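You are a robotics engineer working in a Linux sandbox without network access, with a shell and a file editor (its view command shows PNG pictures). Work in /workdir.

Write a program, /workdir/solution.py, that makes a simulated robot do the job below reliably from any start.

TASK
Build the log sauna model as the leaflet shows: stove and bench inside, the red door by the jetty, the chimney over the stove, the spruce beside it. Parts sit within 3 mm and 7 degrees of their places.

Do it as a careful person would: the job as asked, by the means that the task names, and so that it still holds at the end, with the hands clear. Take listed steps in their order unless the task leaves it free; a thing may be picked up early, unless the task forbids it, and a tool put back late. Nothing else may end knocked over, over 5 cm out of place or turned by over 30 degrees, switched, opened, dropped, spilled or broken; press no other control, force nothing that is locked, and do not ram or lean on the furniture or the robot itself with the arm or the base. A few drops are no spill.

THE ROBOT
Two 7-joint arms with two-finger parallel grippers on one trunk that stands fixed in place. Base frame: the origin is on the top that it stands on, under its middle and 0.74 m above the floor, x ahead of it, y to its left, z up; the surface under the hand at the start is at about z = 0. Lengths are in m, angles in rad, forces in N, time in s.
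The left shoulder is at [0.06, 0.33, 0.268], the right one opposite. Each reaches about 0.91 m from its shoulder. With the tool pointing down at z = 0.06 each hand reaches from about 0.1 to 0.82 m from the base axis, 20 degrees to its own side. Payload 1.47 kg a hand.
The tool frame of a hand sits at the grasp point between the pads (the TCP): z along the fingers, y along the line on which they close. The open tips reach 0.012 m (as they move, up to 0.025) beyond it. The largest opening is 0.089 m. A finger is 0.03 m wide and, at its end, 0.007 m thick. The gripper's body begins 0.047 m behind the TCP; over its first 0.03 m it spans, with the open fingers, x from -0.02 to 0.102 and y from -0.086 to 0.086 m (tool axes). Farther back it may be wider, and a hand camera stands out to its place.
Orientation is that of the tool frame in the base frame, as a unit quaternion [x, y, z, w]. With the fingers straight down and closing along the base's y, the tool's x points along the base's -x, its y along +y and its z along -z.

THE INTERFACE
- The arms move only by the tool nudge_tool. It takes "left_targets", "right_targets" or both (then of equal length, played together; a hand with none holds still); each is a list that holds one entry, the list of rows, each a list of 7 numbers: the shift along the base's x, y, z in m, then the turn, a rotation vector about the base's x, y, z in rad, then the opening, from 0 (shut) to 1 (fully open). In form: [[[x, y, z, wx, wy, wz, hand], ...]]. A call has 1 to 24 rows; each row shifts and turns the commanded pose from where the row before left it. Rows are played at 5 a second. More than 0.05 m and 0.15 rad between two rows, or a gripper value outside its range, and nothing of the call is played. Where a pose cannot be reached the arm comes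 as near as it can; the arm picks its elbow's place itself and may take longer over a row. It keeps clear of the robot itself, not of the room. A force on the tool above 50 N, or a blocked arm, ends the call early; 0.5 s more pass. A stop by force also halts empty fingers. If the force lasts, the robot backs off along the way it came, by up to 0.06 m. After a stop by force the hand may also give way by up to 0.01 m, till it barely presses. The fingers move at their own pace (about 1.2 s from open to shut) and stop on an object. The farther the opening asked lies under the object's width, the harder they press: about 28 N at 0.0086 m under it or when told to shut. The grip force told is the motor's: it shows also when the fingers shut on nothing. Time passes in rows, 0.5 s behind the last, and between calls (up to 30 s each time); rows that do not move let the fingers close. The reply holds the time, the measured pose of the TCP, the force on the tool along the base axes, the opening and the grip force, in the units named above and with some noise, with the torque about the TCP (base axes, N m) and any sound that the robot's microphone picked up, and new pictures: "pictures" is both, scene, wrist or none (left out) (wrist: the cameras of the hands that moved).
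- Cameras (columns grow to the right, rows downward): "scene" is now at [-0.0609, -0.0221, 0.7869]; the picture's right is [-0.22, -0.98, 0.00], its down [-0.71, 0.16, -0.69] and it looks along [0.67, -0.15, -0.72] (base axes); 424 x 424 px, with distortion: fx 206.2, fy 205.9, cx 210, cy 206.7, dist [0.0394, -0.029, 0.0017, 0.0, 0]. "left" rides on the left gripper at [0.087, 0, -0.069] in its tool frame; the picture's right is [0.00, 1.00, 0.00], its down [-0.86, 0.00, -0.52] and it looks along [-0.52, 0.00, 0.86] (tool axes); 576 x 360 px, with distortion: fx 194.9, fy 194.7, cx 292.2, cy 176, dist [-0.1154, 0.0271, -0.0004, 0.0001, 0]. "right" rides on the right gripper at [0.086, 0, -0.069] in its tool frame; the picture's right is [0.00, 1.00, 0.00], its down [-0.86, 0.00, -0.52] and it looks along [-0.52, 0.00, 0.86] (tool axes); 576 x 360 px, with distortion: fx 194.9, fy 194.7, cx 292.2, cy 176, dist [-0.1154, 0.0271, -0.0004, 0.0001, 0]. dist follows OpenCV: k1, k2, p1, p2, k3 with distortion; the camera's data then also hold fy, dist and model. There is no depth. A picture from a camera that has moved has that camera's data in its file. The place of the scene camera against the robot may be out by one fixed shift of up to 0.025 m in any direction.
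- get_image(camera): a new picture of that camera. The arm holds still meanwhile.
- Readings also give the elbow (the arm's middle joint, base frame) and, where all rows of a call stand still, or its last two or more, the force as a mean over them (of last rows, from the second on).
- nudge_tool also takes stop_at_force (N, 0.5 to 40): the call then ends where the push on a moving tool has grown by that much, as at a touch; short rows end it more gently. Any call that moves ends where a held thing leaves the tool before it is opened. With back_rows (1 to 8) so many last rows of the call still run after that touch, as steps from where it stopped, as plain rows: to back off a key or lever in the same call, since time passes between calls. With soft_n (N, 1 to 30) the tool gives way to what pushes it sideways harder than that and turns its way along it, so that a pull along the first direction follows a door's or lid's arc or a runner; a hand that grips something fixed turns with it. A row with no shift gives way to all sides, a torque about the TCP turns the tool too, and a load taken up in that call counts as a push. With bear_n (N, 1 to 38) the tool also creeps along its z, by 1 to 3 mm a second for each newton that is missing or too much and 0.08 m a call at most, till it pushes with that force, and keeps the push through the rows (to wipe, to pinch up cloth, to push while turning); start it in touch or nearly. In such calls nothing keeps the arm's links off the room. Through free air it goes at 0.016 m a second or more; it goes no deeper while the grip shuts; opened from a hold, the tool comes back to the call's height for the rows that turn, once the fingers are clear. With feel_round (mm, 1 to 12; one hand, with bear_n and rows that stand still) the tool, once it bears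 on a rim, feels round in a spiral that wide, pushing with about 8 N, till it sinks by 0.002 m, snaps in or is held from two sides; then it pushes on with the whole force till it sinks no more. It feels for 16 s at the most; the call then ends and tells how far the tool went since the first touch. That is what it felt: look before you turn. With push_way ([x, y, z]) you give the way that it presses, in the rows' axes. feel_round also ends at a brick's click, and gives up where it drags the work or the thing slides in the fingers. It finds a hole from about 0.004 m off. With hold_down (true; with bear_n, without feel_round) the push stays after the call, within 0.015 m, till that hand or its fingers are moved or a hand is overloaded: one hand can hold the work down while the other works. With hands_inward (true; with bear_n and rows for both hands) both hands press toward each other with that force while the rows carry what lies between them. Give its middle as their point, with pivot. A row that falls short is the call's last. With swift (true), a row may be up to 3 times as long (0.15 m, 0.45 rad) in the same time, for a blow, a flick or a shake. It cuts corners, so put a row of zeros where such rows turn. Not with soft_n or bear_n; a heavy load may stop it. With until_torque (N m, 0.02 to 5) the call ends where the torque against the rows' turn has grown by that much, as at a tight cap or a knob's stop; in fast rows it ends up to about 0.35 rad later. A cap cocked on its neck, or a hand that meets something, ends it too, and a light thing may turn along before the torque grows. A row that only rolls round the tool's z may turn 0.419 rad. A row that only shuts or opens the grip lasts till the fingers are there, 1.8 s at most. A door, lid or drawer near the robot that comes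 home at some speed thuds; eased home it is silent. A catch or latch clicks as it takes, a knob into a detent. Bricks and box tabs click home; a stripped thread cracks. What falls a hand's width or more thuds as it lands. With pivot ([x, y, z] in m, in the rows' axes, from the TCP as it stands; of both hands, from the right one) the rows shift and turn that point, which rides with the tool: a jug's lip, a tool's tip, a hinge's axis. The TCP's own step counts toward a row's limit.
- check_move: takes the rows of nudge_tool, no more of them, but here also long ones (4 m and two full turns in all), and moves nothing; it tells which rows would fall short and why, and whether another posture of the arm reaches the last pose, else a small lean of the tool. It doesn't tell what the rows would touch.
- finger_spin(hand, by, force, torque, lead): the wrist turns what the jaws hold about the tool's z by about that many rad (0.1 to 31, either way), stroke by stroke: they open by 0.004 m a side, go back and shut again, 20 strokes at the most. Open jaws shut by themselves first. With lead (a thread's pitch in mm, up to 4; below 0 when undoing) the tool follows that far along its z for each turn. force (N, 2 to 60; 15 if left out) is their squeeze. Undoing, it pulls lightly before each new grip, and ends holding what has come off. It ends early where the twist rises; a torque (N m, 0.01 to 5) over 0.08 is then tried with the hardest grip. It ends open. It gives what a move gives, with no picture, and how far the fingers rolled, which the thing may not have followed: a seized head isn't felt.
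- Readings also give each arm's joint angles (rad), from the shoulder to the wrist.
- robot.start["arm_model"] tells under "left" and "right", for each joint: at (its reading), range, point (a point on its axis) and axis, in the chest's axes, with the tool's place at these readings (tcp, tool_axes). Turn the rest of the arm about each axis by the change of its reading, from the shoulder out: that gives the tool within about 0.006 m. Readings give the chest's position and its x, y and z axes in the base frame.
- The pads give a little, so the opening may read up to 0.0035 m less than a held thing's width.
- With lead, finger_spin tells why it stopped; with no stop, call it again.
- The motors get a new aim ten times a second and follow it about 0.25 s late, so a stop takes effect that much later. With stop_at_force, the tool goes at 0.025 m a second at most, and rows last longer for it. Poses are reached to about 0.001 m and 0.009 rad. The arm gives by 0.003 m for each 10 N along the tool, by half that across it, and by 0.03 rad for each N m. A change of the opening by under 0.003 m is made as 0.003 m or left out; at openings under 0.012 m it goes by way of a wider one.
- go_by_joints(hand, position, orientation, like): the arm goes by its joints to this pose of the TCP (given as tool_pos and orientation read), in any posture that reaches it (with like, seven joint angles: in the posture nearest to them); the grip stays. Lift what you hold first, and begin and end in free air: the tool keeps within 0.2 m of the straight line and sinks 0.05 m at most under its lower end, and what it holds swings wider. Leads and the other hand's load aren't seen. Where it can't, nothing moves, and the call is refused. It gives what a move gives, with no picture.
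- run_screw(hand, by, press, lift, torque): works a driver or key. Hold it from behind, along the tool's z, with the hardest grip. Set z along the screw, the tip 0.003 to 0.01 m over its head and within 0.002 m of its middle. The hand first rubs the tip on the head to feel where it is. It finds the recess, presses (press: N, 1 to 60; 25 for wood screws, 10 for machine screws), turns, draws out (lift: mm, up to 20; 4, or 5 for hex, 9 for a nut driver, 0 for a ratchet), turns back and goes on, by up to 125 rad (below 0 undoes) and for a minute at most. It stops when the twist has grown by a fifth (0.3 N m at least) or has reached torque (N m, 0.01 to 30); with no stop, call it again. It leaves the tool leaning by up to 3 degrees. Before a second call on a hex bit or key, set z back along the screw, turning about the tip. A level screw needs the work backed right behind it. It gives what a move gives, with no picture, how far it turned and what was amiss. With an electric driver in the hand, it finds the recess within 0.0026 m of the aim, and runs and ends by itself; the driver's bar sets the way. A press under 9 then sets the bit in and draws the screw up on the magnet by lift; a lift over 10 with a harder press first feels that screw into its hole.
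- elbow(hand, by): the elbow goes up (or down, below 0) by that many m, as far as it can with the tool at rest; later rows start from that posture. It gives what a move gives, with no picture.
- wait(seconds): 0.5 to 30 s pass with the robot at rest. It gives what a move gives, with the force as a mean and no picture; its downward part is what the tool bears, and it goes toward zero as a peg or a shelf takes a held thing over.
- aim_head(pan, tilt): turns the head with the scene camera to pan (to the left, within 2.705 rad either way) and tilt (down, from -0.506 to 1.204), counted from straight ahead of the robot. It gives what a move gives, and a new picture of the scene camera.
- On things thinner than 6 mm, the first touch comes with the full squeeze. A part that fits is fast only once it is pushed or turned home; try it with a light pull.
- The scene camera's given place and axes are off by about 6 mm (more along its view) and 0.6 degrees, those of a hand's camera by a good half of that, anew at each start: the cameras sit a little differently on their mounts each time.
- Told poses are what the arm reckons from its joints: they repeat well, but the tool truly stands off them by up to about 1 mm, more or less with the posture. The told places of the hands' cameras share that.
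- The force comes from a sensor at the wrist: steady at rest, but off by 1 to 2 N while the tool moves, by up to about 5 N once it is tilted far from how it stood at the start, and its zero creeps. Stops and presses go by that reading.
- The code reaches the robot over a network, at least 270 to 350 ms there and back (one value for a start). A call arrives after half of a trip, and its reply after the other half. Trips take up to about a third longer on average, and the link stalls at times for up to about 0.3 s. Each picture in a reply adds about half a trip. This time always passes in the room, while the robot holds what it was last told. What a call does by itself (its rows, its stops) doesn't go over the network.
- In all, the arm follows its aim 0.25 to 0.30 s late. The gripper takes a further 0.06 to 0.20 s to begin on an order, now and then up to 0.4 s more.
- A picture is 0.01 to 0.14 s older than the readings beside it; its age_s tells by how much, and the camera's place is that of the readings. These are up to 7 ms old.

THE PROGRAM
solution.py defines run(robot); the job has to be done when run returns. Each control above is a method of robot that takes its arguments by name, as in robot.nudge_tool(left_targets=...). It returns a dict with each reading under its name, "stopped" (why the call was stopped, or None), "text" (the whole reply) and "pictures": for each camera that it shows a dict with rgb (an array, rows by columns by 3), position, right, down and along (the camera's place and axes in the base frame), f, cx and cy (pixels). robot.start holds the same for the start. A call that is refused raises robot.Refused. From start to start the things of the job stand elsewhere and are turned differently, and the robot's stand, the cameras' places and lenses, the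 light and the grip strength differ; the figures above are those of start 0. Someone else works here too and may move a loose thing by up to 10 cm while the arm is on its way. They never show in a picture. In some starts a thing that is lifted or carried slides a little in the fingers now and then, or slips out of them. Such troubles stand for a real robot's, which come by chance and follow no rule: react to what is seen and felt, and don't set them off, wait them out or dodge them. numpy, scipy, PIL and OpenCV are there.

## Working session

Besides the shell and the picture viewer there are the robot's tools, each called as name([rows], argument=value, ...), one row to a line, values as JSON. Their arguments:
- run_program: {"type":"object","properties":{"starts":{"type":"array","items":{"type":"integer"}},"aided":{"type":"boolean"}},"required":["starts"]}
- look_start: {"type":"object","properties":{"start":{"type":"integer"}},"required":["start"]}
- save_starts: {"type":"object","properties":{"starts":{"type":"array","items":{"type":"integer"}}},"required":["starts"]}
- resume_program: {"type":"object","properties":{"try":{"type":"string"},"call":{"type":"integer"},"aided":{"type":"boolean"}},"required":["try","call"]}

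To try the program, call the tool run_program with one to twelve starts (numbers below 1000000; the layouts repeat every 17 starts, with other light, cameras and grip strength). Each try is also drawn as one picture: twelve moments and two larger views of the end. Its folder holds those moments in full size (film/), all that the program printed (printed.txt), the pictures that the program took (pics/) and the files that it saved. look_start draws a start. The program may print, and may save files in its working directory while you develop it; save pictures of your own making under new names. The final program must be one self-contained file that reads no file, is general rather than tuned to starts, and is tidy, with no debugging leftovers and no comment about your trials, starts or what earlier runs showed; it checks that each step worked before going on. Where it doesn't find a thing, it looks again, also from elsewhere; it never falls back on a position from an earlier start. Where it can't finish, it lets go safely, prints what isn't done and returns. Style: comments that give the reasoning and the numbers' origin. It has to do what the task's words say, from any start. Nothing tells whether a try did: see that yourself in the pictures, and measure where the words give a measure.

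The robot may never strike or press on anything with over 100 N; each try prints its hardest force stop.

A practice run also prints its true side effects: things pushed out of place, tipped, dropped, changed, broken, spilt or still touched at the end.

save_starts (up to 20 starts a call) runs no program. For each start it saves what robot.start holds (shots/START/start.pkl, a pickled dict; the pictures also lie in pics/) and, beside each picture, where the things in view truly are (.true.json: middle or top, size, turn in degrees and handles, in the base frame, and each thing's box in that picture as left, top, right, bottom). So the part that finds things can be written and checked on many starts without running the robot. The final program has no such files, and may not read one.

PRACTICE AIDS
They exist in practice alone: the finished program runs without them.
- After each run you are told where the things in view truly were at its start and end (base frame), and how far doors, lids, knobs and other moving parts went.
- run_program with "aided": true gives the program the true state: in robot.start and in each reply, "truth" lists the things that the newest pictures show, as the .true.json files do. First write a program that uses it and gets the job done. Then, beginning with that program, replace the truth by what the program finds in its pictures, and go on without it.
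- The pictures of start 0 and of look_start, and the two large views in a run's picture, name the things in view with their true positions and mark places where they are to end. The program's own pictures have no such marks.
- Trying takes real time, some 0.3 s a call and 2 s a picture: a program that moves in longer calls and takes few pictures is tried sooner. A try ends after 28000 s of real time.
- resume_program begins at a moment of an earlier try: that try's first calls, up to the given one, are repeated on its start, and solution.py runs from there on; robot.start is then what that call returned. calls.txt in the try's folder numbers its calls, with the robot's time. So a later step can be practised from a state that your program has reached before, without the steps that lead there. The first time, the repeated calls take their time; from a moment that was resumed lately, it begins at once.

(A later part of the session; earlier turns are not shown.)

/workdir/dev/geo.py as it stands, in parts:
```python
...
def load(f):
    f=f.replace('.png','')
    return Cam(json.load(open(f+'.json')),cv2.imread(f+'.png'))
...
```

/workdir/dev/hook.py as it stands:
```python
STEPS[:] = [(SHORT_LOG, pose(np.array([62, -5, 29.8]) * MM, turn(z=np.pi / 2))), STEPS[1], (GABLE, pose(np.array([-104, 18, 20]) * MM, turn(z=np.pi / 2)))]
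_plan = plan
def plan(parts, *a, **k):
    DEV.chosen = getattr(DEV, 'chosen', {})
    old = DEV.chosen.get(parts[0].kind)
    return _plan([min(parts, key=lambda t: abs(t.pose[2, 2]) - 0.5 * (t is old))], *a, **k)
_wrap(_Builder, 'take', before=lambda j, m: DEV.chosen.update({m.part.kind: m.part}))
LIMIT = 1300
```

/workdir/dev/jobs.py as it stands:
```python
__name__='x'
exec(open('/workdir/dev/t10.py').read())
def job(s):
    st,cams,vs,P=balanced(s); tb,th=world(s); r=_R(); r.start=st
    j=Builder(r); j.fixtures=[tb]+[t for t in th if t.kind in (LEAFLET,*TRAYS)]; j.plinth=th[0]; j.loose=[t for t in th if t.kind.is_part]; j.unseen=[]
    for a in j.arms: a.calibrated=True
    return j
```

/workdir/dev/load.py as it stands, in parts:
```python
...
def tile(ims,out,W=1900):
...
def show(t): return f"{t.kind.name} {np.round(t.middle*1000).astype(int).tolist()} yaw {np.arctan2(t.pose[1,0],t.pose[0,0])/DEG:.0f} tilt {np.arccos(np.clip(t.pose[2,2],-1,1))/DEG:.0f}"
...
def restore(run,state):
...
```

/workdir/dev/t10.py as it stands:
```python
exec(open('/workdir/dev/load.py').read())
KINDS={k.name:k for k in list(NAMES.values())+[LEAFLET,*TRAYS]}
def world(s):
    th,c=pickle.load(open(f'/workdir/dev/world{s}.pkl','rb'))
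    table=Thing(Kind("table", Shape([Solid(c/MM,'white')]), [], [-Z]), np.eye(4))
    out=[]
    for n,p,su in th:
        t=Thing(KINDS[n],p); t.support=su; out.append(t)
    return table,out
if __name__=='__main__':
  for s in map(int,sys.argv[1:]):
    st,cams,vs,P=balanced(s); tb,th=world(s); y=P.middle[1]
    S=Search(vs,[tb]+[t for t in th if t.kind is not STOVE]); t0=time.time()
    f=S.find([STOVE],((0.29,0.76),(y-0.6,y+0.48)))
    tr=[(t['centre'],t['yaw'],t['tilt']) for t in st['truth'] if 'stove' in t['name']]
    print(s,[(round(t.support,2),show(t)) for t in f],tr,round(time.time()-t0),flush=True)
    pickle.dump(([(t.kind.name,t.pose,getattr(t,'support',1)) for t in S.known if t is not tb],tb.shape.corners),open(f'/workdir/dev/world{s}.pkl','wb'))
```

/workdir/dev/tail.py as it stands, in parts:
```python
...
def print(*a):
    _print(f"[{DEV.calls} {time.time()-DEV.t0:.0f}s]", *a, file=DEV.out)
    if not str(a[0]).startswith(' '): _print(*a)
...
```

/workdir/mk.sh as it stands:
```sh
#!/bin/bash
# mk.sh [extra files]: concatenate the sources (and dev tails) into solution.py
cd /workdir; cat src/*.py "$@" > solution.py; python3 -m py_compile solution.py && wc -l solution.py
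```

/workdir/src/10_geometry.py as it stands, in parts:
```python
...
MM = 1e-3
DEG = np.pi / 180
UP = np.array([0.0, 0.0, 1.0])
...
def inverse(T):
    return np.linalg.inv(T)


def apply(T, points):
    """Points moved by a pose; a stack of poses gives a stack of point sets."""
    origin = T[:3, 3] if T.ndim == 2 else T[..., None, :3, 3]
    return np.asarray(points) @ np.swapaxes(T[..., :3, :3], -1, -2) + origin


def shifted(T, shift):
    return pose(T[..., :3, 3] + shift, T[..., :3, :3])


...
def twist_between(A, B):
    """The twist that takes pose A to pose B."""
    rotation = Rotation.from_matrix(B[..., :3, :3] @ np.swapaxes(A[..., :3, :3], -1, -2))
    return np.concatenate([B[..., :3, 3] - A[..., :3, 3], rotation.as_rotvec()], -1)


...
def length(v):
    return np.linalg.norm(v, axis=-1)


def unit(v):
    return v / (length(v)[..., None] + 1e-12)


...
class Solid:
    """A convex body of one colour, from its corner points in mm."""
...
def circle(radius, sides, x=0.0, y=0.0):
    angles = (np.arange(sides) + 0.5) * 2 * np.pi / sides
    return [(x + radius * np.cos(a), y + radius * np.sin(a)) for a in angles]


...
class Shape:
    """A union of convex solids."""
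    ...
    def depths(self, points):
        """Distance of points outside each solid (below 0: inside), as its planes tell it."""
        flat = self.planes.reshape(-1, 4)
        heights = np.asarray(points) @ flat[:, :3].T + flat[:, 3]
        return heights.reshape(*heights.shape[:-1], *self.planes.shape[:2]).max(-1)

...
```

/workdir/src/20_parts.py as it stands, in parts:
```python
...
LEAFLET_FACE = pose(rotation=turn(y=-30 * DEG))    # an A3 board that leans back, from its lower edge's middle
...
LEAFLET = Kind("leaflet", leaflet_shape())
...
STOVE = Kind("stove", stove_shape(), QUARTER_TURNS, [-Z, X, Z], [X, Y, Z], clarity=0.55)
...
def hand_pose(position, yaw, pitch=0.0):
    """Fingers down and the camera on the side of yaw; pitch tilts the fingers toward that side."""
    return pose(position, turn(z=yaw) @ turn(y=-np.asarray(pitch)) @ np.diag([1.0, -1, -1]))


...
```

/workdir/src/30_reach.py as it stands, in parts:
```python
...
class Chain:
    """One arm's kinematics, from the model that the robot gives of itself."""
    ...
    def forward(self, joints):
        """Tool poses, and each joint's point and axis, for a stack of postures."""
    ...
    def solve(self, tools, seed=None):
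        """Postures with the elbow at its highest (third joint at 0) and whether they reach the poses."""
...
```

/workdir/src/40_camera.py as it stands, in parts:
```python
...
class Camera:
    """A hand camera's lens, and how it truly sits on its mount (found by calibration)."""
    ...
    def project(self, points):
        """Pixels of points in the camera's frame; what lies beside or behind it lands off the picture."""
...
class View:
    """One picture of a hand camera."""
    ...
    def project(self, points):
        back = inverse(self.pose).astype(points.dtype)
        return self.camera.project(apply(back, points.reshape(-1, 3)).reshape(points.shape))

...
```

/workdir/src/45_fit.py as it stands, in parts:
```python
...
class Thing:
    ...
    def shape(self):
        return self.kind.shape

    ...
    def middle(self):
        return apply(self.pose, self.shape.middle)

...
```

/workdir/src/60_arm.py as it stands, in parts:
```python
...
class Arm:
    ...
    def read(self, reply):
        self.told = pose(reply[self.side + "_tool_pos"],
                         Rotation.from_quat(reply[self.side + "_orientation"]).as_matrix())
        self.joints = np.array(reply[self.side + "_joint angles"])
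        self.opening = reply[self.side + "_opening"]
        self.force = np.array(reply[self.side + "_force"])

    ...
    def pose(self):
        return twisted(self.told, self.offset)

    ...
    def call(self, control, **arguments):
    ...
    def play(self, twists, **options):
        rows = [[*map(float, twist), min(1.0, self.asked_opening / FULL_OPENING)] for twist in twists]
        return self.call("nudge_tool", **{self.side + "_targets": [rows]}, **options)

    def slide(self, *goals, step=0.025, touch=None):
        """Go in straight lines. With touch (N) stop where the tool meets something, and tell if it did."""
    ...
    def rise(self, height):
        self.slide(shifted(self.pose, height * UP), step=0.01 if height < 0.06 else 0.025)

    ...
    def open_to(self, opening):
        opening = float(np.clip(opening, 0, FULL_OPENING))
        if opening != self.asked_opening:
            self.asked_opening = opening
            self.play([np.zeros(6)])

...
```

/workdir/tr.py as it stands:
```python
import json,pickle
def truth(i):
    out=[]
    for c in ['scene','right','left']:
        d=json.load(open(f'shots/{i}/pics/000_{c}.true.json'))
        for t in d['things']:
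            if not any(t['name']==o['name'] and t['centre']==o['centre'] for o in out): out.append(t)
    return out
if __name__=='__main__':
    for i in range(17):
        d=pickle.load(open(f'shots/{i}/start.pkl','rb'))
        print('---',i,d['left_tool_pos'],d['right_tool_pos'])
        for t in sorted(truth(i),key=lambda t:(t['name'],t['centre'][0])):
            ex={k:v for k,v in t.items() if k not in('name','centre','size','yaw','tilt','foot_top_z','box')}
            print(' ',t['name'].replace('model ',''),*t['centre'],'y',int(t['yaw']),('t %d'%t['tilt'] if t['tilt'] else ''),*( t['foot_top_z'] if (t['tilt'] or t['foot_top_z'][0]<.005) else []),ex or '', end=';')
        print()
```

```bash
cd /workdir && mv dev/hook.py dev/hook_side.py && cat > dev/exp.py <<'E'


import pickle
np.set_printoptions(precision=3, suppress=True, linewidth=170)
def goq(arm, q, T=None):
    T = arm.chain.forward(np.array([q], float))[0][0] if T is None else T
    try:
        r = arm.call("go_by_joints", hand=arm.side, position=T[:3, 3].tolist(), like=list(map(float, q)), orientation=Rotation.from_matrix(T[:3, :3]).as_quat().tolist())
        print('ok', r['clock'], T[:3, 3], arm.told[:3, 3], arm.joints, r['stopped']); return r
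    except Trouble as t:
        print('refused', T[:3, 3], np.array(q))
def solve3(ch, T, q):
    q = np.array([q], float)
    for _ in range(60):
        R, P, A = ch.forward(q); e = twist_between(R, T[None]) * [1, 1, 1, .3, .3, .3]
        J = np.concatenate([np.cross(A, R[:, None, :3, 3] - P), .3 * A], 2); J[:, 2] = 0
        s = (J @ np.linalg.solve(J.transpose(0, 2, 1) @ J + 1e-4 * np.eye(6), e[..., None]))[..., 0]
        q += s / max(1, np.abs(s).max() / .3)
    print('ik', q[0], length(e)); return q[0]
def run(robot):
    if robot.start['clock'] > 0:
        now = robot.start
        robot.start = pickle.load(open('/workdir/runs/013_start29/start.pkl', 'rb'))
        a = Arm(robot, 'right'); a.read(now); a.asked_opening = 0
        q0 = a.joints.copy(); q1 = np.array([0.687, 0.236, 0, 1.948, 0, 0.957, 0.687]); print(q0)
        for f in (1, .9, .8, .7, .6, .5, .4, .3, .2, .1, .02):
            if goq(a, q0 + f * (q1 - q0)): break
        goq(a, q1); goq(a, q0 + [0, -.1, 0, 0, 0, 0, 0]); goq(a, q1)
        return
    R, L = Arm(robot, 'right'), Arm(robot, 'left'); snaps = []
    for a in (R, L): a.rise(max(0.34 - a.pose[2, 3], 0))
    def snap():
        r = robot.aim_head(pan=-1.0, tilt=1.0); snaps.append((r['pictures'], R.joints.copy(), L.joints.copy()))
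    q = [-0.6, 0, 0, 1.7, 0, 1.4, -0.6]; goq(R, q); snap()
    q = [2.15, 0, -2.75, 1.7, 0, 1.4, -0.6]; goq(R, q); snap()
    az = np.arctan2(-0.555, 0.649)
    T = hand_pose([0.695, -0.873, 0.12], az, 50 * DEG); q = solve3(R.chain, T, [2.4, -0.9, -2.75, 1.0, 0, 0.6, 0]); goq(R, q, T); snap()
    for k in range(6):
        hit = R.slide(shifted(R.pose, -0.013 * UP), step=0.005, touch=4); print(hit, R.told[:3, 3], R.joints)
        if hit: break
    snap()
    for k in range(2):
        R.rise(0.05); print(R.joints); R.slide(shifted(R.pose, -0.05 * UP), step=0.005, touch=4); print(R.told[:3, 3], R.joints)
    R.rise(0.08)
    for p, tgt in (((0.25, -0.1, 0.45), (0.22, -0.46, 0.36)), ((0.5, -0.2, 0.42), (0.3, -0.55, 0.36)), ((0.3, -0.3, 0.62), (0.25, -0.5, 0.36))):
        d = np.array(tgt) - p; T = hand_pose(p, np.arctan2(d[1], d[0]), np.arctan2(length(d[:2]), -d[2]) + 0.45)
        qq, ok = L.chain.solve(T[None])
        if goq(L, qq[0], T): snaps.append((L.play([np.zeros(6)], pictures='wrist')['pictures'], R.joints.copy(), L.joints.copy()))
    goq(R, [2.15, 0, -2.75, 1.7, 0, 1.4, -0.6]); goq(R, [-0.6, 0, 0, 1.7, 0, 1.4, -0.6])
    pickle.dump((robot.start, snaps), open('snaps.pkl', 'wb'))
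E
./mk.sh dev/exp.py
```

```text
2165 solution.py
```

run_program(starts=[33], aided=true)

```text
start 33: the program ran to its end; ended at 56 s after 24 calls; force stops 0; side effects: none; picture: runs/014_start33/film.png
truly, at the start (base frame, m): sauna plinth middle [0.54, -0.454, 0.015], turned 96.0 degrees; model sauna bench middle [0.617, -0.771, 0.025], turned 67.0 degrees; door log middle [0.67, -0.215, 0.019], turned 90.0 degrees; long log middle [0.626, -0.215, 0.019], turned 90.0 degrees; short log middle [0.695, -0.716, 0.016], turned -61.0 degrees; short log middle [0.607, -0.676, 0.019], turned 90.0 degrees; door log middle [0.582, -0.215, 0.019], turned 90.0 degrees; long log middle [0.538, -0.215, 0.019], turned 90.0 degrees; short log middle [0.561, -0.676, 0.019], turned 90.0 degrees; short log middle [0.515, -0.676, 0.019], turned 90.0 degrees; door log middle [0.494, -0.215, 0.019], turned 90.0 degrees; long log middle [0.45, -0.215, 0.019], turned 90.0 degrees; model gable middle [0.469, -0.676, 0.03], turned 90.0 degrees; model roof middle [0.391, -0.868, 0.035], turned 160.0 degrees; model chimney middle [0.405, -0.26, 0.03], turned 90.0 degrees; model spruce middle [0.405, -0.175, 0.043], turned 90.0 degrees
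truly, at the end (base frame, m): sauna plinth middle [0.54, -0.454, 0.015], turned 96.0 degrees; model stove middle [0.71, -0.886, 0.018], turned 175.0 degrees; model sauna bench middle [0.617, -0.771, 0.025], turned 67.0 degrees; door log middle [0.67, -0.215, 0.019], turned 90.0 degrees; long log middle [0.626, -0.215, 0.019], turned 90.0 degrees; short log middle [0.695, -0.716, 0.016], turned -61.0 degrees; short log middle [0.607, -0.676, 0.019], turned 90.0 degrees; door log middle [0.582, -0.215, 0.019], turned 90.0 degrees; long log middle [0.538, -0.215, 0.019], turned 90.0 degrees; short log middle [0.561, -0.676, 0.019], turned 90.0 degrees; short log middle [0.515, -0.676, 0.019], turned 90.0 degrees; door log middle [0.494, -0.215, 0.019], turned 90.0 degrees; long log middle [0.45, -0.215, 0.019], turned 90.0 degrees; model gable middle [0.469, -0.676, 0.03], turned 90.0 degrees; model gable middle [0.36, -0.689, 0.009], turned 85.0 degrees; model roof middle [0.391, -0.868, 0.035], turned 160.0 degrees
ok 7.5 [ 0.463 -0.606  0.35 ] [ 0.463 -0.606  0.35 ] [-0.665 -0.003  0.066  1.705 -0.002  1.396 -0.599] None
ok 13.1 [ 0.463 -0.606  0.35 ] [ 0.463 -0.606  0.35 ] [-0.665 -0.002  0.066  1.703 -0.002  1.396 -0.6  ] None
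ik [ 2.154 -1.113 -2.75   1.087 -1.017  0.176  0.678] [0.]
ok 19.1 [ 0.695 -0.873  0.12 ] [ 0.695 -0.873  0.119] [ 2.138 -1.121 -2.719  1.084 -1.058  0.188  0.695] None
False [ 0.695 -0.873  0.107] [ 2.124 -1.155 -2.69   1.061 -1.129  0.194  0.733]
False [ 0.698 -0.873  0.103] [ 2.114 -1.185 -2.653  1.035 -1.213  0.204  0.777]
True [ 0.695 -0.875  0.116] [ 2.101 -1.157 -2.648  1.054 -1.234  0.202  0.791]
[ 2.059 -1.08  -2.562  1.094 -1.183  0.278  0.712]
[ 0.695 -0.875  0.117] [ 2.093 -1.161 -2.632  1.051 -1.257  0.209  0.799]
[ 2.051 -1.086 -2.545  1.093 -1.201  0.284  0.716]
[ 0.695 -0.875  0.119] [ 2.086 -1.162 -2.615  1.051 -1.279  0.218  0.808]
ok 44.1 [ 0.25 -0.1   0.45] [ 0.25 -0.1   0.45] [ 0.846 -0.536 -0.003  2.606  2.185  1.051 -2.321] None
refused [ 0.5  -0.2   0.42] [ 0.514  0.722  0.     1.292  1.843  1.703 -1.995]
ok 48.4 [ 0.3  -0.3   0.62] [ 0.299 -0.3    0.62 ] [ 0.942  0.288  0.099  1.056  0.81   1.021 -0.935] None
ok 52.2 [ 0.463 -0.606  0.35 ] [ 0.463 -0.605  0.35 ] [ 1.955  0.002 -2.552  1.702 -0.003  1.4   -0.593] None
ok 56.1 [ 0.463 -0.606  0.35 ] [ 0.463 -0.605  0.35 ] [ 1.955  0.    -2.552  1.7   -0.003  1.4   -0.593] None
```

```bash
cd /workdir && cat > dev/t9.py <<'E'
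exec(open('/workdir/dev/load.py').read())
st,S=pickle.load(open('runs/014_start33/snaps.pkl','rb'))
ims=[]
for P,qr,ql in S:
    for k,p in P.items():
        if k=='scene' and len(ims)<0: continue
        ims.append(cv2.resize(p['rgb'][...,::-1],None,fx=1.3 if k!='scene' else 1.1,fy=1.3 if k!='scene' else 1.1)); print(k,qr)
tile(ims,'v/a.png')
E
python3 dev/t9.py
```

```text
scene [-0.665 -0.003  0.066  1.705 -0.002  1.396 -0.599]
scene [-0.665 -0.002  0.066  1.703 -0.002  1.396 -0.6  ]
scene [ 2.138 -1.121 -2.719  1.084 -1.058  0.188  0.695]
scene [ 2.101 -1.157 -2.648  1.054 -1.234  0.202  0.791]
left [ 2.037 -1.042 -2.508  1.103 -1.145  0.328  0.656]
left [ 2.037 -1.042 -2.508  1.103 -1.145  0.328  0.656]
```

View /workdir/v/a.png

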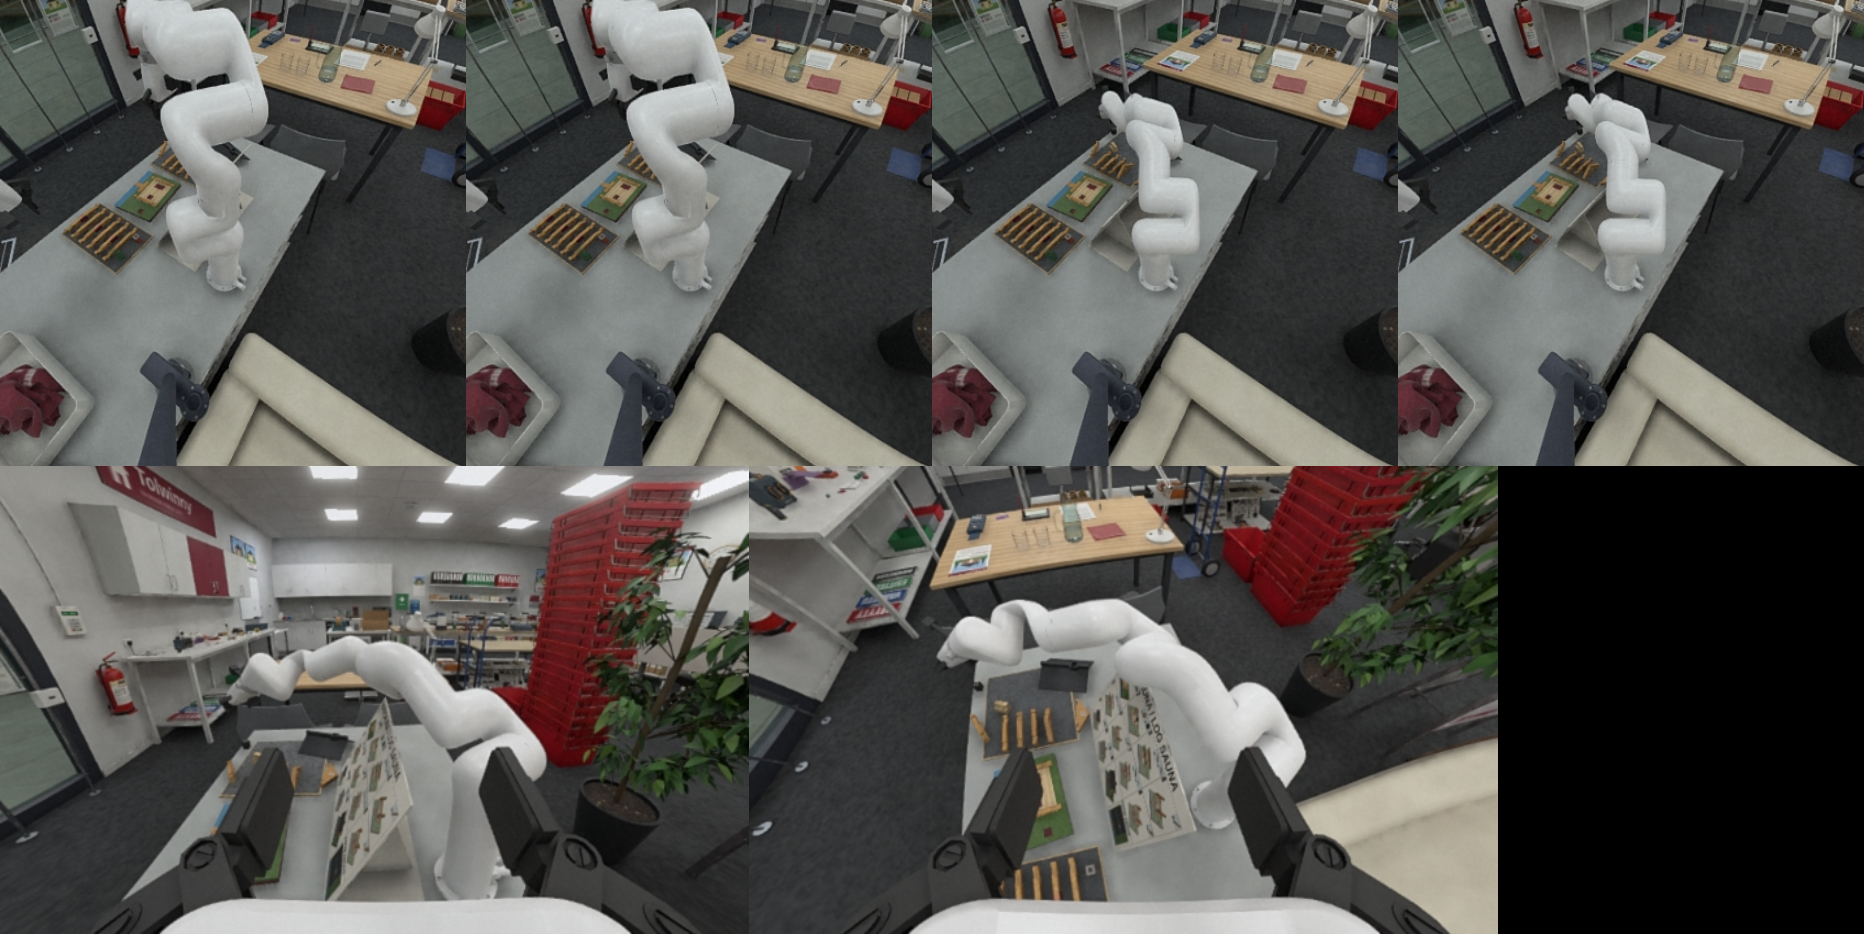

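```bash
cd /workdir && cat > dev/arm.py <<'E'
exec(open('/workdir/dev/load.py').read())
st,S=pickle.load(open('runs/014_start33/snaps.pkl','rb'))
ch=Chain(st,'right')
def frames(q):
    T,P,A=ch.forward(np.array([q])); P,A=P[0],A[0]
    u=A[2]; 
    F2=pose(P[0],np.transpose([u,A[1],np.cross(u,A[1])]))   # u,left,up
    F3=pose(P[0],np.transpose([u,A[3],np.cross(u,A[3])]))
    f=A[4]; F4=pose(P[3],np.transpose([f,A[3],np.cross(f,A[3])]))
    return F2,F3,F4,P,A,T[0]
if __name__=='__main__':
    F2,F3,F4,P,A,T=frames([0,1,0,1,0,1,0]); print(A); print(apply(inverse(F3),P[3])*1000,apply(inverse(F4),P[4])*1000)
    sk={0:[[(0,40,0,47),(0,80,0,47),(100,80,0,47),(100,0,0,47),(190,0,0,45)]],
        1:[[(190,0,0,45),(220,0,0,45),(293,-25,-52,42),(293,30,-52,42)]],
        2:[[(0,30,0,42),(0,70,0,42),(110,70,-77,40),(130,0,-77,40),(200,0,-77,38)]]}
    ims=[]
    for Pp,qr,ql in (S[0],S[3],S[4],S[5]):
        (k,p),=Pp.items(); cam=Camera(p); v=View(cam,p,0.08); Fs=frames(qr); sc=4
        pts=[]; 
        for i,ls in sk.items():
            for l in ls:
                l=np.array(l,float)*MM
                for a,b in zip(l[:-1],l[1:]):
                    for c in np.linspace(a,b,4): pts.append((apply(Fs[i],c[:3]),c[3],i))
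        uv=v.project(np.array([c for c,_,_ in pts])); lo=np.maximum(uv.min(0)-30,0).astype(int); hi=(uv.max(0)+30).astype(int)
        im=cv2.resize(p['rgb'][lo[1]:hi[1],lo[0]:hi[0],::-1],None,fx=sc,fy=sc,interpolation=cv2.INTER_CUBIC)
        for c,r,i in pts:
            w=unit(c-v.pose[:3,3]); e1=unit(np.cross(w,[.3,.2,1])); e2=np.cross(w,e1)
            ring=v.project(np.array([c+r*(x*e1+y*e2) for x,y in circle(1,24)]))
            cv2.polylines(im,[np.rint((ring-lo+.5)*sc).astype(np.int32)],True,[(0,0,255),(0,160,0),(255,0,0)][i],1)
        ims.append(im)
    tile(ims,'v/a.png',1700)
E
python3 dev/arm.py
```

```text
[[ 0.     0.     1.   ]
 [-0.     1.     0.   ]
 [ 0.842  0.     0.54 ]
 [-0.     1.    -0.   ]
 [ 0.909 -0.    -0.416]
 [-0.     1.    -0.   ]
 [ 0.141 -0.    -0.99 ]]
[293.037  -0.01  -52.467] [342.464   0.01   77.513]
```

View /workdir/v/a.png

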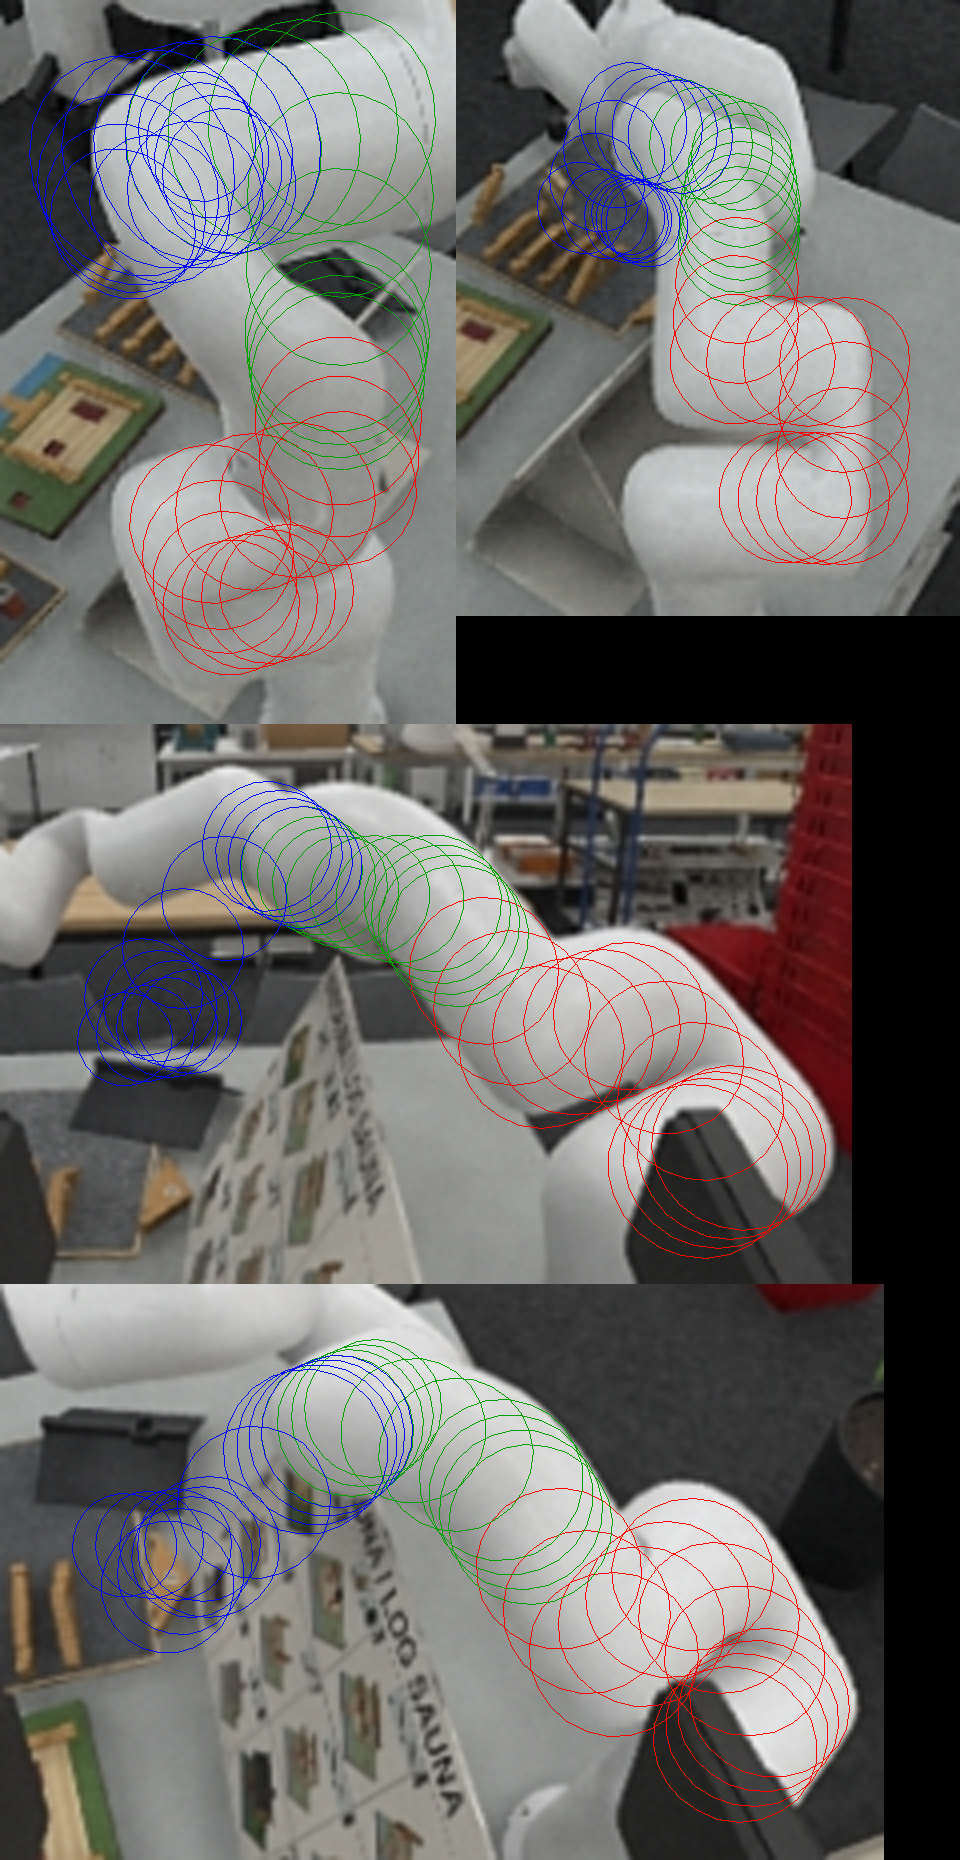

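```bash
cd /workdir && cat > dev/t9.py <<'E'
__name__='x'
exec(open('/workdir/dev/arm.py').read())
def disc(c,r,axis): 
    return [np.array(c)+np.insert(np.array(p),axis,0) for p in circle(r,24)]
H=[Solid(disc((0,40,0),48,1)+disc((0,100,0),48,1)+disc((105,100,0),48,1)+disc((105,-45,0),48,1)+disc((195,0,0),46,0),'w'),
   Solid(disc((195,0,0),46,0)+disc((293,0,-52.5),44,1)+disc((293,70,-52.5),44,1),'w'),
   Solid(disc((0,0,0),43,1)+disc((0,-90,0),43,1)+disc((170,0,77.5),40,0)+disc((80,-60,77.5),40,0),'w')]
H=[Shape([h]) for h in H]
def clear(q,L):
    e=apply(L.pose@LEAFLET_FACE,[(x,y,0.3) for y in np.linspace(-.211,.211,212) for x in (0,-.004)])
    out=[]
    for h,F in zip(H,frames(q)[:3]):
        p=apply(inverse(F),e); d=h.depths(p).min(1); out.append((round(d.min()*1000,1),(p[d.argmin()]*1000).round().astype(int).tolist()))
    return out
lf=lambda j:[t for t in j.fixtures if t.kind is LEAFLET][0]
if __name__=='x':
  j=restore('013_start33',48); L33=lf(j); print(clear(j.right.joints,L33))
  print(clear([-0.55,1.03,0,1.04,0.01,0.72,0],lf(restore('013_start29',65))))
  for q in ([2.124,-1.155,-2.69,1.061,0,0,0],[2.114,-1.185,-2.653,1.035,0,0,0],[2.101,-1.157,-2.648,1.054,0,0,0],[2.086,-1.162,-2.615,1.051,0,0,0]): print(clear(q,L33))
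  for n in (155,174,193,327,346):
    j=restore('013_start33',n); print(n,show(lf(j)))
E
python3 dev/t9.py
```

```text
[(np.float64(4.7), [69, 105, -52]), (np.float64(67.8), [142, -1, -93]), (np.float64(74.6), [33, -120, -112])]
[(np.float64(4.1), [70, 65, -52]), (np.float64(71.3), [124, -26, -84]), (np.float64(79.1), [15, -147, -122])]
[(np.float64(28.5), [119, -68, 64]), (np.float64(44.3), [200, -29, -94]), (np.float64(8.3), [34, -91, -39])]
[(np.float64(27.2), [125, -66, 62]), (np.float64(38.2), [215, -37, -89]), (np.float64(-1.8), [27, -88, -32])]
[(np.float64(29.9), [121, -69, 64]), (np.float64(44.5), [200, -28, -95]), (np.float64(6.6), [34, -90, -37])]
[(np.float64(30.7), [122, -70, 64]), (np.float64(44.1), [216, -40, -95]), (np.float64(4.2), [33, -89, -35])]
155 leaflet [265, -496, 130] yaw -4 tilt 0
174 leaflet [265, -496, 130] yaw -4 tilt 0
193 leaflet [265, -496, 130] yaw -4 tilt 0
327 leaflet [280, -508, 130] yaw -7 tilt 0
346 leaflet [280, -508, 130] yaw -7 tilt 0
```

```bash
cd /workdir && sed -i 's/^if __name__==.x.:/if 0:/' dev/t9.py && cp dev/t9.py dev/hull.py && cat > dev/t9.py <<'E'
exec(open('/workdir/dev/hull.py').read())
def solve3(T, q):
    q = np.array([q], float)
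    for _ in range(80):
        R, P, A = ch.forward(q); e = twist_between(R, T[None]) * [1, 1, 1, .3, .3, .3]
        J = np.concatenate([np.cross(A, R[:, None, :3, 3] - P), .3 * A], 2); J[:, 2] = 0
        s = (J @ np.linalg.solve(J.transpose(0, 2, 1) @ J + 1e-4 * np.eye(6), e[..., None]))[..., 0]
        q += s / max(1, np.abs(s).max() / .3)
    return q[0], length(e)[0]<1e-3
L=lf(restore('013_start33',48)); az=np.arctan2(-0.555,0.649)
for sl in (35,45,55,65):
    T=hand_pose([0.709,-0.885,0.018],az,sl*DEG)@pose(-0.02*Z); print('slant',sl)
    for q3 in (-0.5,0,0.5,-2.75,-2.9,-3.05,3.05,2.9,2.75):
        q,ok=solve3(T,[az,1,q3,1,0,.7,0] if abs(q3)<1 else [az+np.pi,-1,q3,1,0,.7,0])
        print('  ',ok,q.round(2),[int(c[0]-5) for c in clear(q,L)])
for s in (19,29,33):
    exec(open('dev/jobs.py').read()); j=job(s); print(s,[show(t) for t in j.things if t.kind in (STOVE,LEAFLET) or length(t.middle[:2]-ch.shoulder[:2])>0.72])
E
python3 dev/t9.py; python3 - <<'E'
import sys; sys.path.insert(0,'/workdir')
import tr,numpy as np
for s in range(17):
    T=tr.truth(s)
    T=T if isinstance(T,list) else list(T.values())
    print(s,[(t['name'][-6:],np.round(t['centre'][:2],2).tolist(),round(float(np.hypot(t['centre'][0]-.06,t['centre'][1]+.33)),2)) for t in T if np.hypot(t['centre'][0]-.06,t['centre'][1]+.33)>.73 and t['centre'][1]<-0.2])
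E
```

```text
slant 35
   True [-0.54  1.42 -0.5   0.62  0.69  0.57 -0.24] [-28, 13, 33]
   True [-0.71  1.36  0.    0.67  0.    0.5  -0.  ] [-22, 4, 2]
   True [-0.88  1.42  0.5   0.62 -0.69  0.57  0.24] [-27, -14, -4]
   True [ 2.29 -1.4  -2.75  0.64 -0.55  0.54  0.2 ] [-12, -9, -9]
   True [ 2.34 -1.38 -2.9   0.66 -0.35  0.52  0.13] [-11, -2, -7]
   True [ 2.4  -1.37 -3.05  0.67 -0.13  0.5   0.05] [-11, 2, -2]
   True [ 2.47 -1.37  3.05  0.67  0.13  0.5  -0.05] [-14, 7, 6]
   True [ 2.52 -1.38  2.9   0.66  0.35  0.52 -0.13] [-16, 10, 13]
   True [ 2.57 -1.4   2.75  0.64  0.55  0.54 -0.2 ] [-20, 12, 24]
slant 45
   True [-0.43  1.36 -0.5   0.88  1.05  0.27 -0.58] [-21, 28, 61]
   True [-0.71  1.27  0.    0.98  0.    0.11 -0.  ] [-14, 21, 11]
   True [-0.98  1.36  0.5   0.88 -1.05  0.27  0.58] [-20, -4, -29]
   True [ 2.2  -1.33 -2.75  0.9  -0.9   0.23  0.52] [2, 1, -24]
   True [ 2.28 -1.3  -2.9   0.93 -0.64  0.17  0.4 ] [2, 10, -13]
   True [ 2.37 -1.27 -3.05  0.97 -0.28  0.12  0.19] [0, 18, 1]
   True [ 2.5  -1.27  3.05  0.97  0.28  0.12 -0.19] [-3, 23, 21]
   True [ 2.59 -1.3   2.9   0.93  0.64  0.17 -0.4 ] [-8, 25, 35]
   True [ 2.66 -1.33  2.75  0.9   0.9   0.23 -0.53] [-12, 27, 50]
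slant 55
   True [-0.4   1.4  -0.5   0.84  1.67  0.12 -1.15] [-25, 28, 61]
   True [-0.71  1.29  0.    1.07 -0.   -0.18  0.  ] [-16, 17, 8]
   True [-1.02  1.4   0.5   0.84 -1.67  0.12  1.15] [-23, -15, -30]
   True [ 2.16 -1.38 -2.75  0.84 -1.57  0.07  1.15] [0, -11, -33]
   True [ 2.22 -1.36 -2.9   0.84 -1.42  0.01  1.14] [-2, -5, -27]
   True [ 2.47 -1.31 -3.05  1.    0.64 -0.16 -0.67] [-6, 15, 12]
   True [ 2.4  -1.31  3.05  1.   -0.64 -0.16  0.67] [-4, 13, 2]
   True [ 2.64 -1.36  2.9   0.84  1.42  0.01 -1.14] [-16, 22, 35]
   True [ 2.7  -1.38  2.75  0.84  1.57  0.07 -1.15] [-18, 25, 48]
slant 65
   True [-0.43  1.42 -0.5   0.73  2.62  0.1  -2.1 ] [-27, 23, 52]
   True [-0.71  1.38  0.    1.05 -0.   -0.42  0.  ] [-24, 2, 0]
   True [-0.98  1.42  0.5   0.73 -2.62  0.1   2.1 ] [-25, -17, -21]
   True [ 2.21 -1.41 -2.75  0.69 -2.66  0.06  2.24] [-8, -14, -23]
   True [ 2.36 -1.4  -2.9   1.03  0.16 -0.43 -0.38] [-14, -5, -5]
   True [ 2.4  -1.39 -3.05  1.04  0.06 -0.42 -0.14] [-14, 0, -2]
   True [ 2.46 -1.39  3.05  1.04 -0.07 -0.42  0.15] [-16, 4, 4]
   True [ 2.51 -1.4   2.9   1.03 -0.17 -0.43  0.38] [-18, 7, 10]
   True [ 2.66 -1.41  2.75  0.69  2.65  0.06 -2.24] [-21, 19, 37]
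19 ['leaflet [265, -525, 130] yaw -2 tilt 0', 'bench [624, -782, 25] yaw 100 tilt 0', 'stove [721, -873, 11] yaw -8 tilt 90']
29 ['leaflet [246, -528, 130] yaw 3 tilt 0', 'bench [629, -780, 25] yaw -54 tilt 0', 'short log [712, -727, 6] yaw 76 tilt 90', 'stove [712, -896, 10] yaw 64 tilt 90']
33 ['leaflet [258, -492, 130] yaw -1 tilt 0', 'short log [694, -715, 16] yaw 119 tilt 6', 'stove [709, -885, 17] yaw 87 tilt 0']
0 []
1 [(' stove', [0.6, -0.91], 0.79), (' bench', [0.7, -0.84], 0.82)]
2 [(' stove', [0.72, -0.87], 0.86)]
3 []
4 []
5 []
6 [(' stove', [0.67, -0.81], 0.78)]
7 []
8 [(' stove', [0.61, -0.95], 0.83), (' bench', [0.64, -0.84], 0.78), ('rt log', [0.7, -0.74], 0.76)]
9 []
10 [(' stove', [0.7, -0.9], 0.86), (' bench', [0.67, -0.85], 0.8)]
11 []
12 [(' stove', [0.71, -0.9], 0.87), ('rt log', [0.71, -0.73], 0.76)]
13 []
14 [(' bench', [0.68, -0.84], 0.8)]
15 [(' stove', [0.6, -0.87], 0.76), (' bench', [0.73, -0.8], 0.82)]
16 [(' stove', [0.71, -0.89], 0.86), ('rt log', [0.7, -0.72], 0.74)]
```

resume_program(try="013_start29", call=159, aided=true)

```text
start 29: the program ran to its end; ended at 445 s after 6 calls; force stops 0; side effects: sauna short0 is still touched; picture: runs/015_start29/film.png
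truly, at the start (base frame, m): sauna plinth middle [0.564, -0.458, 0.015], turned -178.0 degrees; model stove middle [0.714, -0.899, 0.011], turned -75.0 degrees; model sauna bench middle [0.628, -0.782, 0.025], turned -54.0 degrees; door log middle [0.657, -0.226, 0.019], turned 88.0 degrees; long log middle [0.613, -0.225, 0.019], turned 88.0 degrees; short log middle [0.71, -0.728, 0.007], turned -104.0 degrees; short log middle [0.607, -0.676, 0.019], turned 90.0 degrees; door log middle [0.569, -0.223, 0.019], turned 88.0 degrees; long log middle [0.525, -0.221, 0.019], turned 88.0 degrees; short log middle [0.561, -0.676, 0.019], turned 90.0 degrees; short log middle [0.515, -0.676, 0.019], turned 90.0 degrees; door log middle [0.481, -0.22, 0.019], turned 88.0 degrees; long log middle [0.437, -0.218, 0.019], turned 88.0 degrees; model gable middle [0.469, -0.676, 0.03], turned 90.0 degrees; model roof middle [0.458, -0.889, 0.039], turned -149.0 degrees; model chimney middle [0.382, -0.277, 0.03], turned -71.0 degrees
truly, at the end (base frame, m): sauna plinth middle [0.564, -0.458, 0.015], turned -178.0 degrees; model sauna bench middle [0.628, -0.782, 0.025], turned -54.0 degrees; door log middle [0.657, -0.226, 0.019], turned 88.0 degrees; long log middle [0.613, -0.225, 0.019], turned 88.0 degrees; short log middle [0.726, -0.678, 0.207], turned -96.0 degrees; short log middle [0.607, -0.676, 0.019], turned 90.0 degrees; door log middle [0.569, -0.223, 0.019], turned 88.0 degrees; long log middle [0.525, -0.221, 0.019], turned 88.0 degrees; short log middle [0.561, -0.676, 0.019], turned 90.0 degrees; short log middle [0.515, -0.676, 0.019], turned 90.0 degrees; door log middle [0.481, -0.22, 0.019], turned 88.0 degrees; long log middle [0.437, -0.218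, 0.019], turned 88.0 degrees; model gable middle [0.469, -0.676, 0.03], turned 90.0 degrees; model gable middle [0.36, -0.6, 0.007], turned -104.0 degrees; model roof middle [0.458, -0.889, 0.039], turned -149.0 degrees; model chimney middle [0.382, -0.277, 0.03], turned -71.0 degrees
[-0.321  1.007  0.007  0.81  -0.545  1.248 -1.635]
refused [ 0.462 -0.     0.16 ] [0.687 0.236 0.    1.948 0.    0.957 0.687]
refused [ 0.521 -0.034  0.163] [ 0.586  0.313  0.001  1.834 -0.054  0.986  0.455]
ok 442.2 [ 0.576 -0.078  0.165] [ 0.747 -0.505  0.17 ] [-0.122  1.203  0.019  0.372 -0.403  1.604 -1.37 ] stopped (right hand): the arm was blocked (upper arm on something outside); the commanded pose is now the measured one
refused [ 0.462 -0.     0.16 ] [0.687 0.236 0.    1.948 0.    0.957 0.687]
ok 444.5 [ 0.725 -0.662  0.234] [ 0.725 -0.662  0.234] [-0.321  0.899  0.005  0.824 -0.545  1.239 -1.632] None
refused [ 0.462 -0.     0.16 ] [0.687 0.236 0.    1.948 0.    0.957 0.687]
```

```bash
cd /workdir && python3 - <<'E'
s=open('dev/exp.py').read()
a=s.index("        for f in (1, .9"); b=s.index("        return\n")
s=s[:a]+'''        S0 = q0 + [0, -.15, 0, 0, 0, 0, 0]; goq(a, S0)
        def mod(q, **k):
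            q = np.array(q)
            for n, v in k.items(): q[int(n[1]) - 1] = v
            return q
        for name, g in (('base only', mod(S0, q1=0.687)), ('retract only', mod(q1, q1=-0.321)), ('q7 same', mod(q1, q7=-1.635)), ('q5 same', mod(q1, q5=-0.545)), ('higher', mod(q1, q2=0.0)),('az .3', mod(q1, q1=0.3)), ('full', q1)):
            print(name)
            if goq(a, g): goq(a, S0)
        print('nolike'); T = a.chain.forward(q1[None])[0][0]
        try:
            r = a.call("go_by_joints", hand='right', position=T[:3, 3].tolist(), orientation=Rotation.from_matrix(T[:3, :3]).as_quat().tolist()); print(r['clock'], a.joints, r['text'][:300]); goq(a, S0)
        except Trouble as t: print(t)
        a.open_to(0.08); print('open'); goq(a, q1)
'''+s[b:]
s=s.replace("print('ok', r['clock'], T[:3, 3], arm.told[:3, 3], arm.joints, r['stopped'])","print(' ok', round(r['clock'], 1), arm.told[:3, 3], arm.joints, (r['stopped'] or '')[:60])")
open('dev/exp.py','w').write(s)
E
./mk.sh dev/exp.py
```

```text
2175 solution.py
```

resume_program(try="013_start29", call=159, aided=true)

```text
start 29: the program ran to its end; ended at 467 s after 14 calls; force stops 0; side effects: sauna short0 on the floor; picture: runs/016_start29/film.png
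truly, at the start (base frame, m): sauna plinth middle [0.564, -0.458, 0.015], turned -178.0 degrees; model stove middle [0.714, -0.899, 0.011], turned -75.0 degrees; model sauna bench middle [0.628, -0.782, 0.025], turned -54.0 degrees; door log middle [0.657, -0.226, 0.019], turned 88.0 degrees; long log middle [0.613, -0.225, 0.019], turned 88.0 degrees; short log middle [0.71, -0.728, 0.007], turned -104.0 degrees; short log middle [0.607, -0.676, 0.019], turned 90.0 degrees; door log middle [0.569, -0.223, 0.019], turned 88.0 degrees; long log middle [0.525, -0.221, 0.019], turned 88.0 degrees; short log middle [0.561, -0.676, 0.019], turned 90.0 degrees; short log middle [0.515, -0.676, 0.019], turned 90.0 degrees; door log middle [0.481, -0.22, 0.019], turned 88.0 degrees; long log middle [0.437, -0.218, 0.019], turned 88.0 degrees; model gable middle [0.469, -0.676, 0.03], turned 90.0 degrees; model roof middle [0.458, -0.889, 0.039], turned -149.0 degrees; model chimney middle [0.382, -0.277, 0.03], turned -71.0 degrees
truly, at the end (base frame, m): sauna plinth middle [0.564, -0.458, 0.015], turned -178.0 degrees; model stove middle [0.714, -0.899, 0.011], turned -75.0 degrees; model sauna bench middle [0.628, -0.782, 0.025], turned -54.0 degrees; door log middle [0.657, -0.226, 0.019], turned 88.0 degrees; long log middle [0.613, -0.225, 0.019], turned 88.0 degrees; short log middle [1.379, -0.443, -0.73], turned 133.0 degrees; short log middle [0.607, -0.676, 0.019], turned 90.0 degrees; door log middle [0.569, -0.223, 0.019], turned 88.0 degrees; long log middle [0.525, -0.221, 0.019], turned 88.0 degrees; door log middle [0.481, -0.22, 0.019], turned 88.0 degrees; long log middle [0.437, -0.218, 0.019], turned 88.0 degrees; model roof middle [0.458,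 -0.889, 0.039], turned -149.0 degrees; model chimney middle [0.382, -0.277, 0.03], turned -71.0 degrees; model spruce middle [0.387, -0.187, 0.043], turned -60.0 degrees; log board middle [0.522, -0.221, 0.005], turned 88.0 degrees; junior t-shirt middle [0.31, 0.261, 0.039], its own corners (two of the hem, then the upper outer ends) [[0.315, 0.342, 0.006], [0.333, 0.266, 0.005], [0.212, 0.245, 0.005], [0.383, 0.322, 0.007]], the middle of its top edge [0.257, 0.169, 0.006], 17% lying open
[-0.321  1.007  0.007  0.81  -0.545  1.248 -1.635]
 ok 440.6 [ 0.727 -0.662  0.272] [-0.319  0.866  0.003  0.792 -0.539  1.258 -1.642] 
base only
 ok 442.8 [0.696 0.057 0.271] [ 0.675  0.86   0.035  0.801 -0.564  1.26  -1.635] 
 ok 445.8 [ 0.727 -0.663  0.271] [-0.307  0.864 -0.023  0.798 -0.515  1.248 -1.651] 
retract only
refused [ 0.554 -0.494  0.16 ] [-0.321  0.236  0.     1.948  0.     0.957  0.687]
q7 same
 ok 449.3 [ 0.464 -0.001  0.16 ] [ 0.649  0.236  0.038  1.95  -0.014  0.953 -1.625] 
 ok 451.7 [ 0.727 -0.665  0.271] [-0.314  0.874 -0.01   0.782 -0.527  1.258 -1.648] 
q5 same
 ok 456.2 [ 0.525 -0.055  0.179] [ 0.667  0.237  0.019  1.946 -0.546  0.96   0.684] 
 ok 460.0 [ 0.726 -0.663  0.271] [-0.302  0.857 -0.042  0.81  -0.501  1.239 -1.648] 
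higher
refused [0.471 0.007 0.285] [0.687 0.    0.    1.948 0.    0.957 0.687]
az .3
refused [ 0.557 -0.176  0.16 ] [0.3   0.236 0.    1.948 0.    0.957 0.687]
full
refused [ 0.462 -0.     0.16 ] [0.687 0.236 0.    1.948 0.    0.957 0.687]
nolike
the robot refused a move: it found no way there; nothing moved
open
 ok 467.2 [ 0.462 -0.     0.16 ] [ 0.648  0.232  0.044  1.953 -0.012  0.951  0.695]
```

```bash
cd /workdir
cat > dev/t9.py <<'E'
exec(open('/workdir/dev/load.py').read())
st,S=pickle.load(open('runs/014_start33/snaps.pkl','rb'))
for h in ('right','left'):
    c=Chain(st,h); T,P,A=c.forward(np.array([[0,1,0,1,0,1,0.]])); print(h,A[0].round(2).tolist(),st['arm_model'][h].keys())
print([ (k,v) for k,v in st['arm_model']['left'].items() if isinstance(v,bool)])
E
python3 dev/t9.py; ls runs/009_start12/film shots | head -60 | tr '\n' ' '; python3 -c "
import cv2,numpy as np,glob
fs=sorted(glob.glob('runs/009_start12/film/*'))[1:4]+['shots/7/pics/000_scene.png']
ims=[cv2.imread(f) for f in fs]; ims=[cv2.resize(i[:,120:520] if i.shape[1]==640 else i,(480,480)) for i in ims]
cv2.imwrite('v/a.png',np.hstack(ims))"
```

```text
right [[0.0, 0.0, 1.0], [-0.0, 1.0, 0.0], [0.84, 0.0, 0.54], [-0.0, 1.0, -0.0], [0.91, -0.0, -0.42], [-0.0, 1.0, -0.0], [0.14, -0.0, -0.99]] dict_keys(['at', 'range', 'point', 'axis', 'slides', 'tcp', 'tool_axes'])
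left [[0.0, 0.0, -1.0], [0.0, 1.0, 0.0], [-0.84, 0.0, -0.54], [0.0, 1.0, -0.0], [-0.91, 0.0, 0.42], [0.0, 1.0, -0.0], [-0.14, 0.0, 0.99]] dict_keys(['at', 'range', 'point', 'axis', 'slides', 'tcp', 'tool_axes'])
[]
runs/009_start12/film: 00_0s.png 01_13s.png 02_25s.png 03_31s.png 04_42s.png 05_54s.png 06_66s.png 07_79s.png 08_91s.png 09_97s.png 10_112s.png 11_121s.png  shots: 0 1 10 11 12 13 14 15 16 2 3 4 5 6 7 8 9 
```

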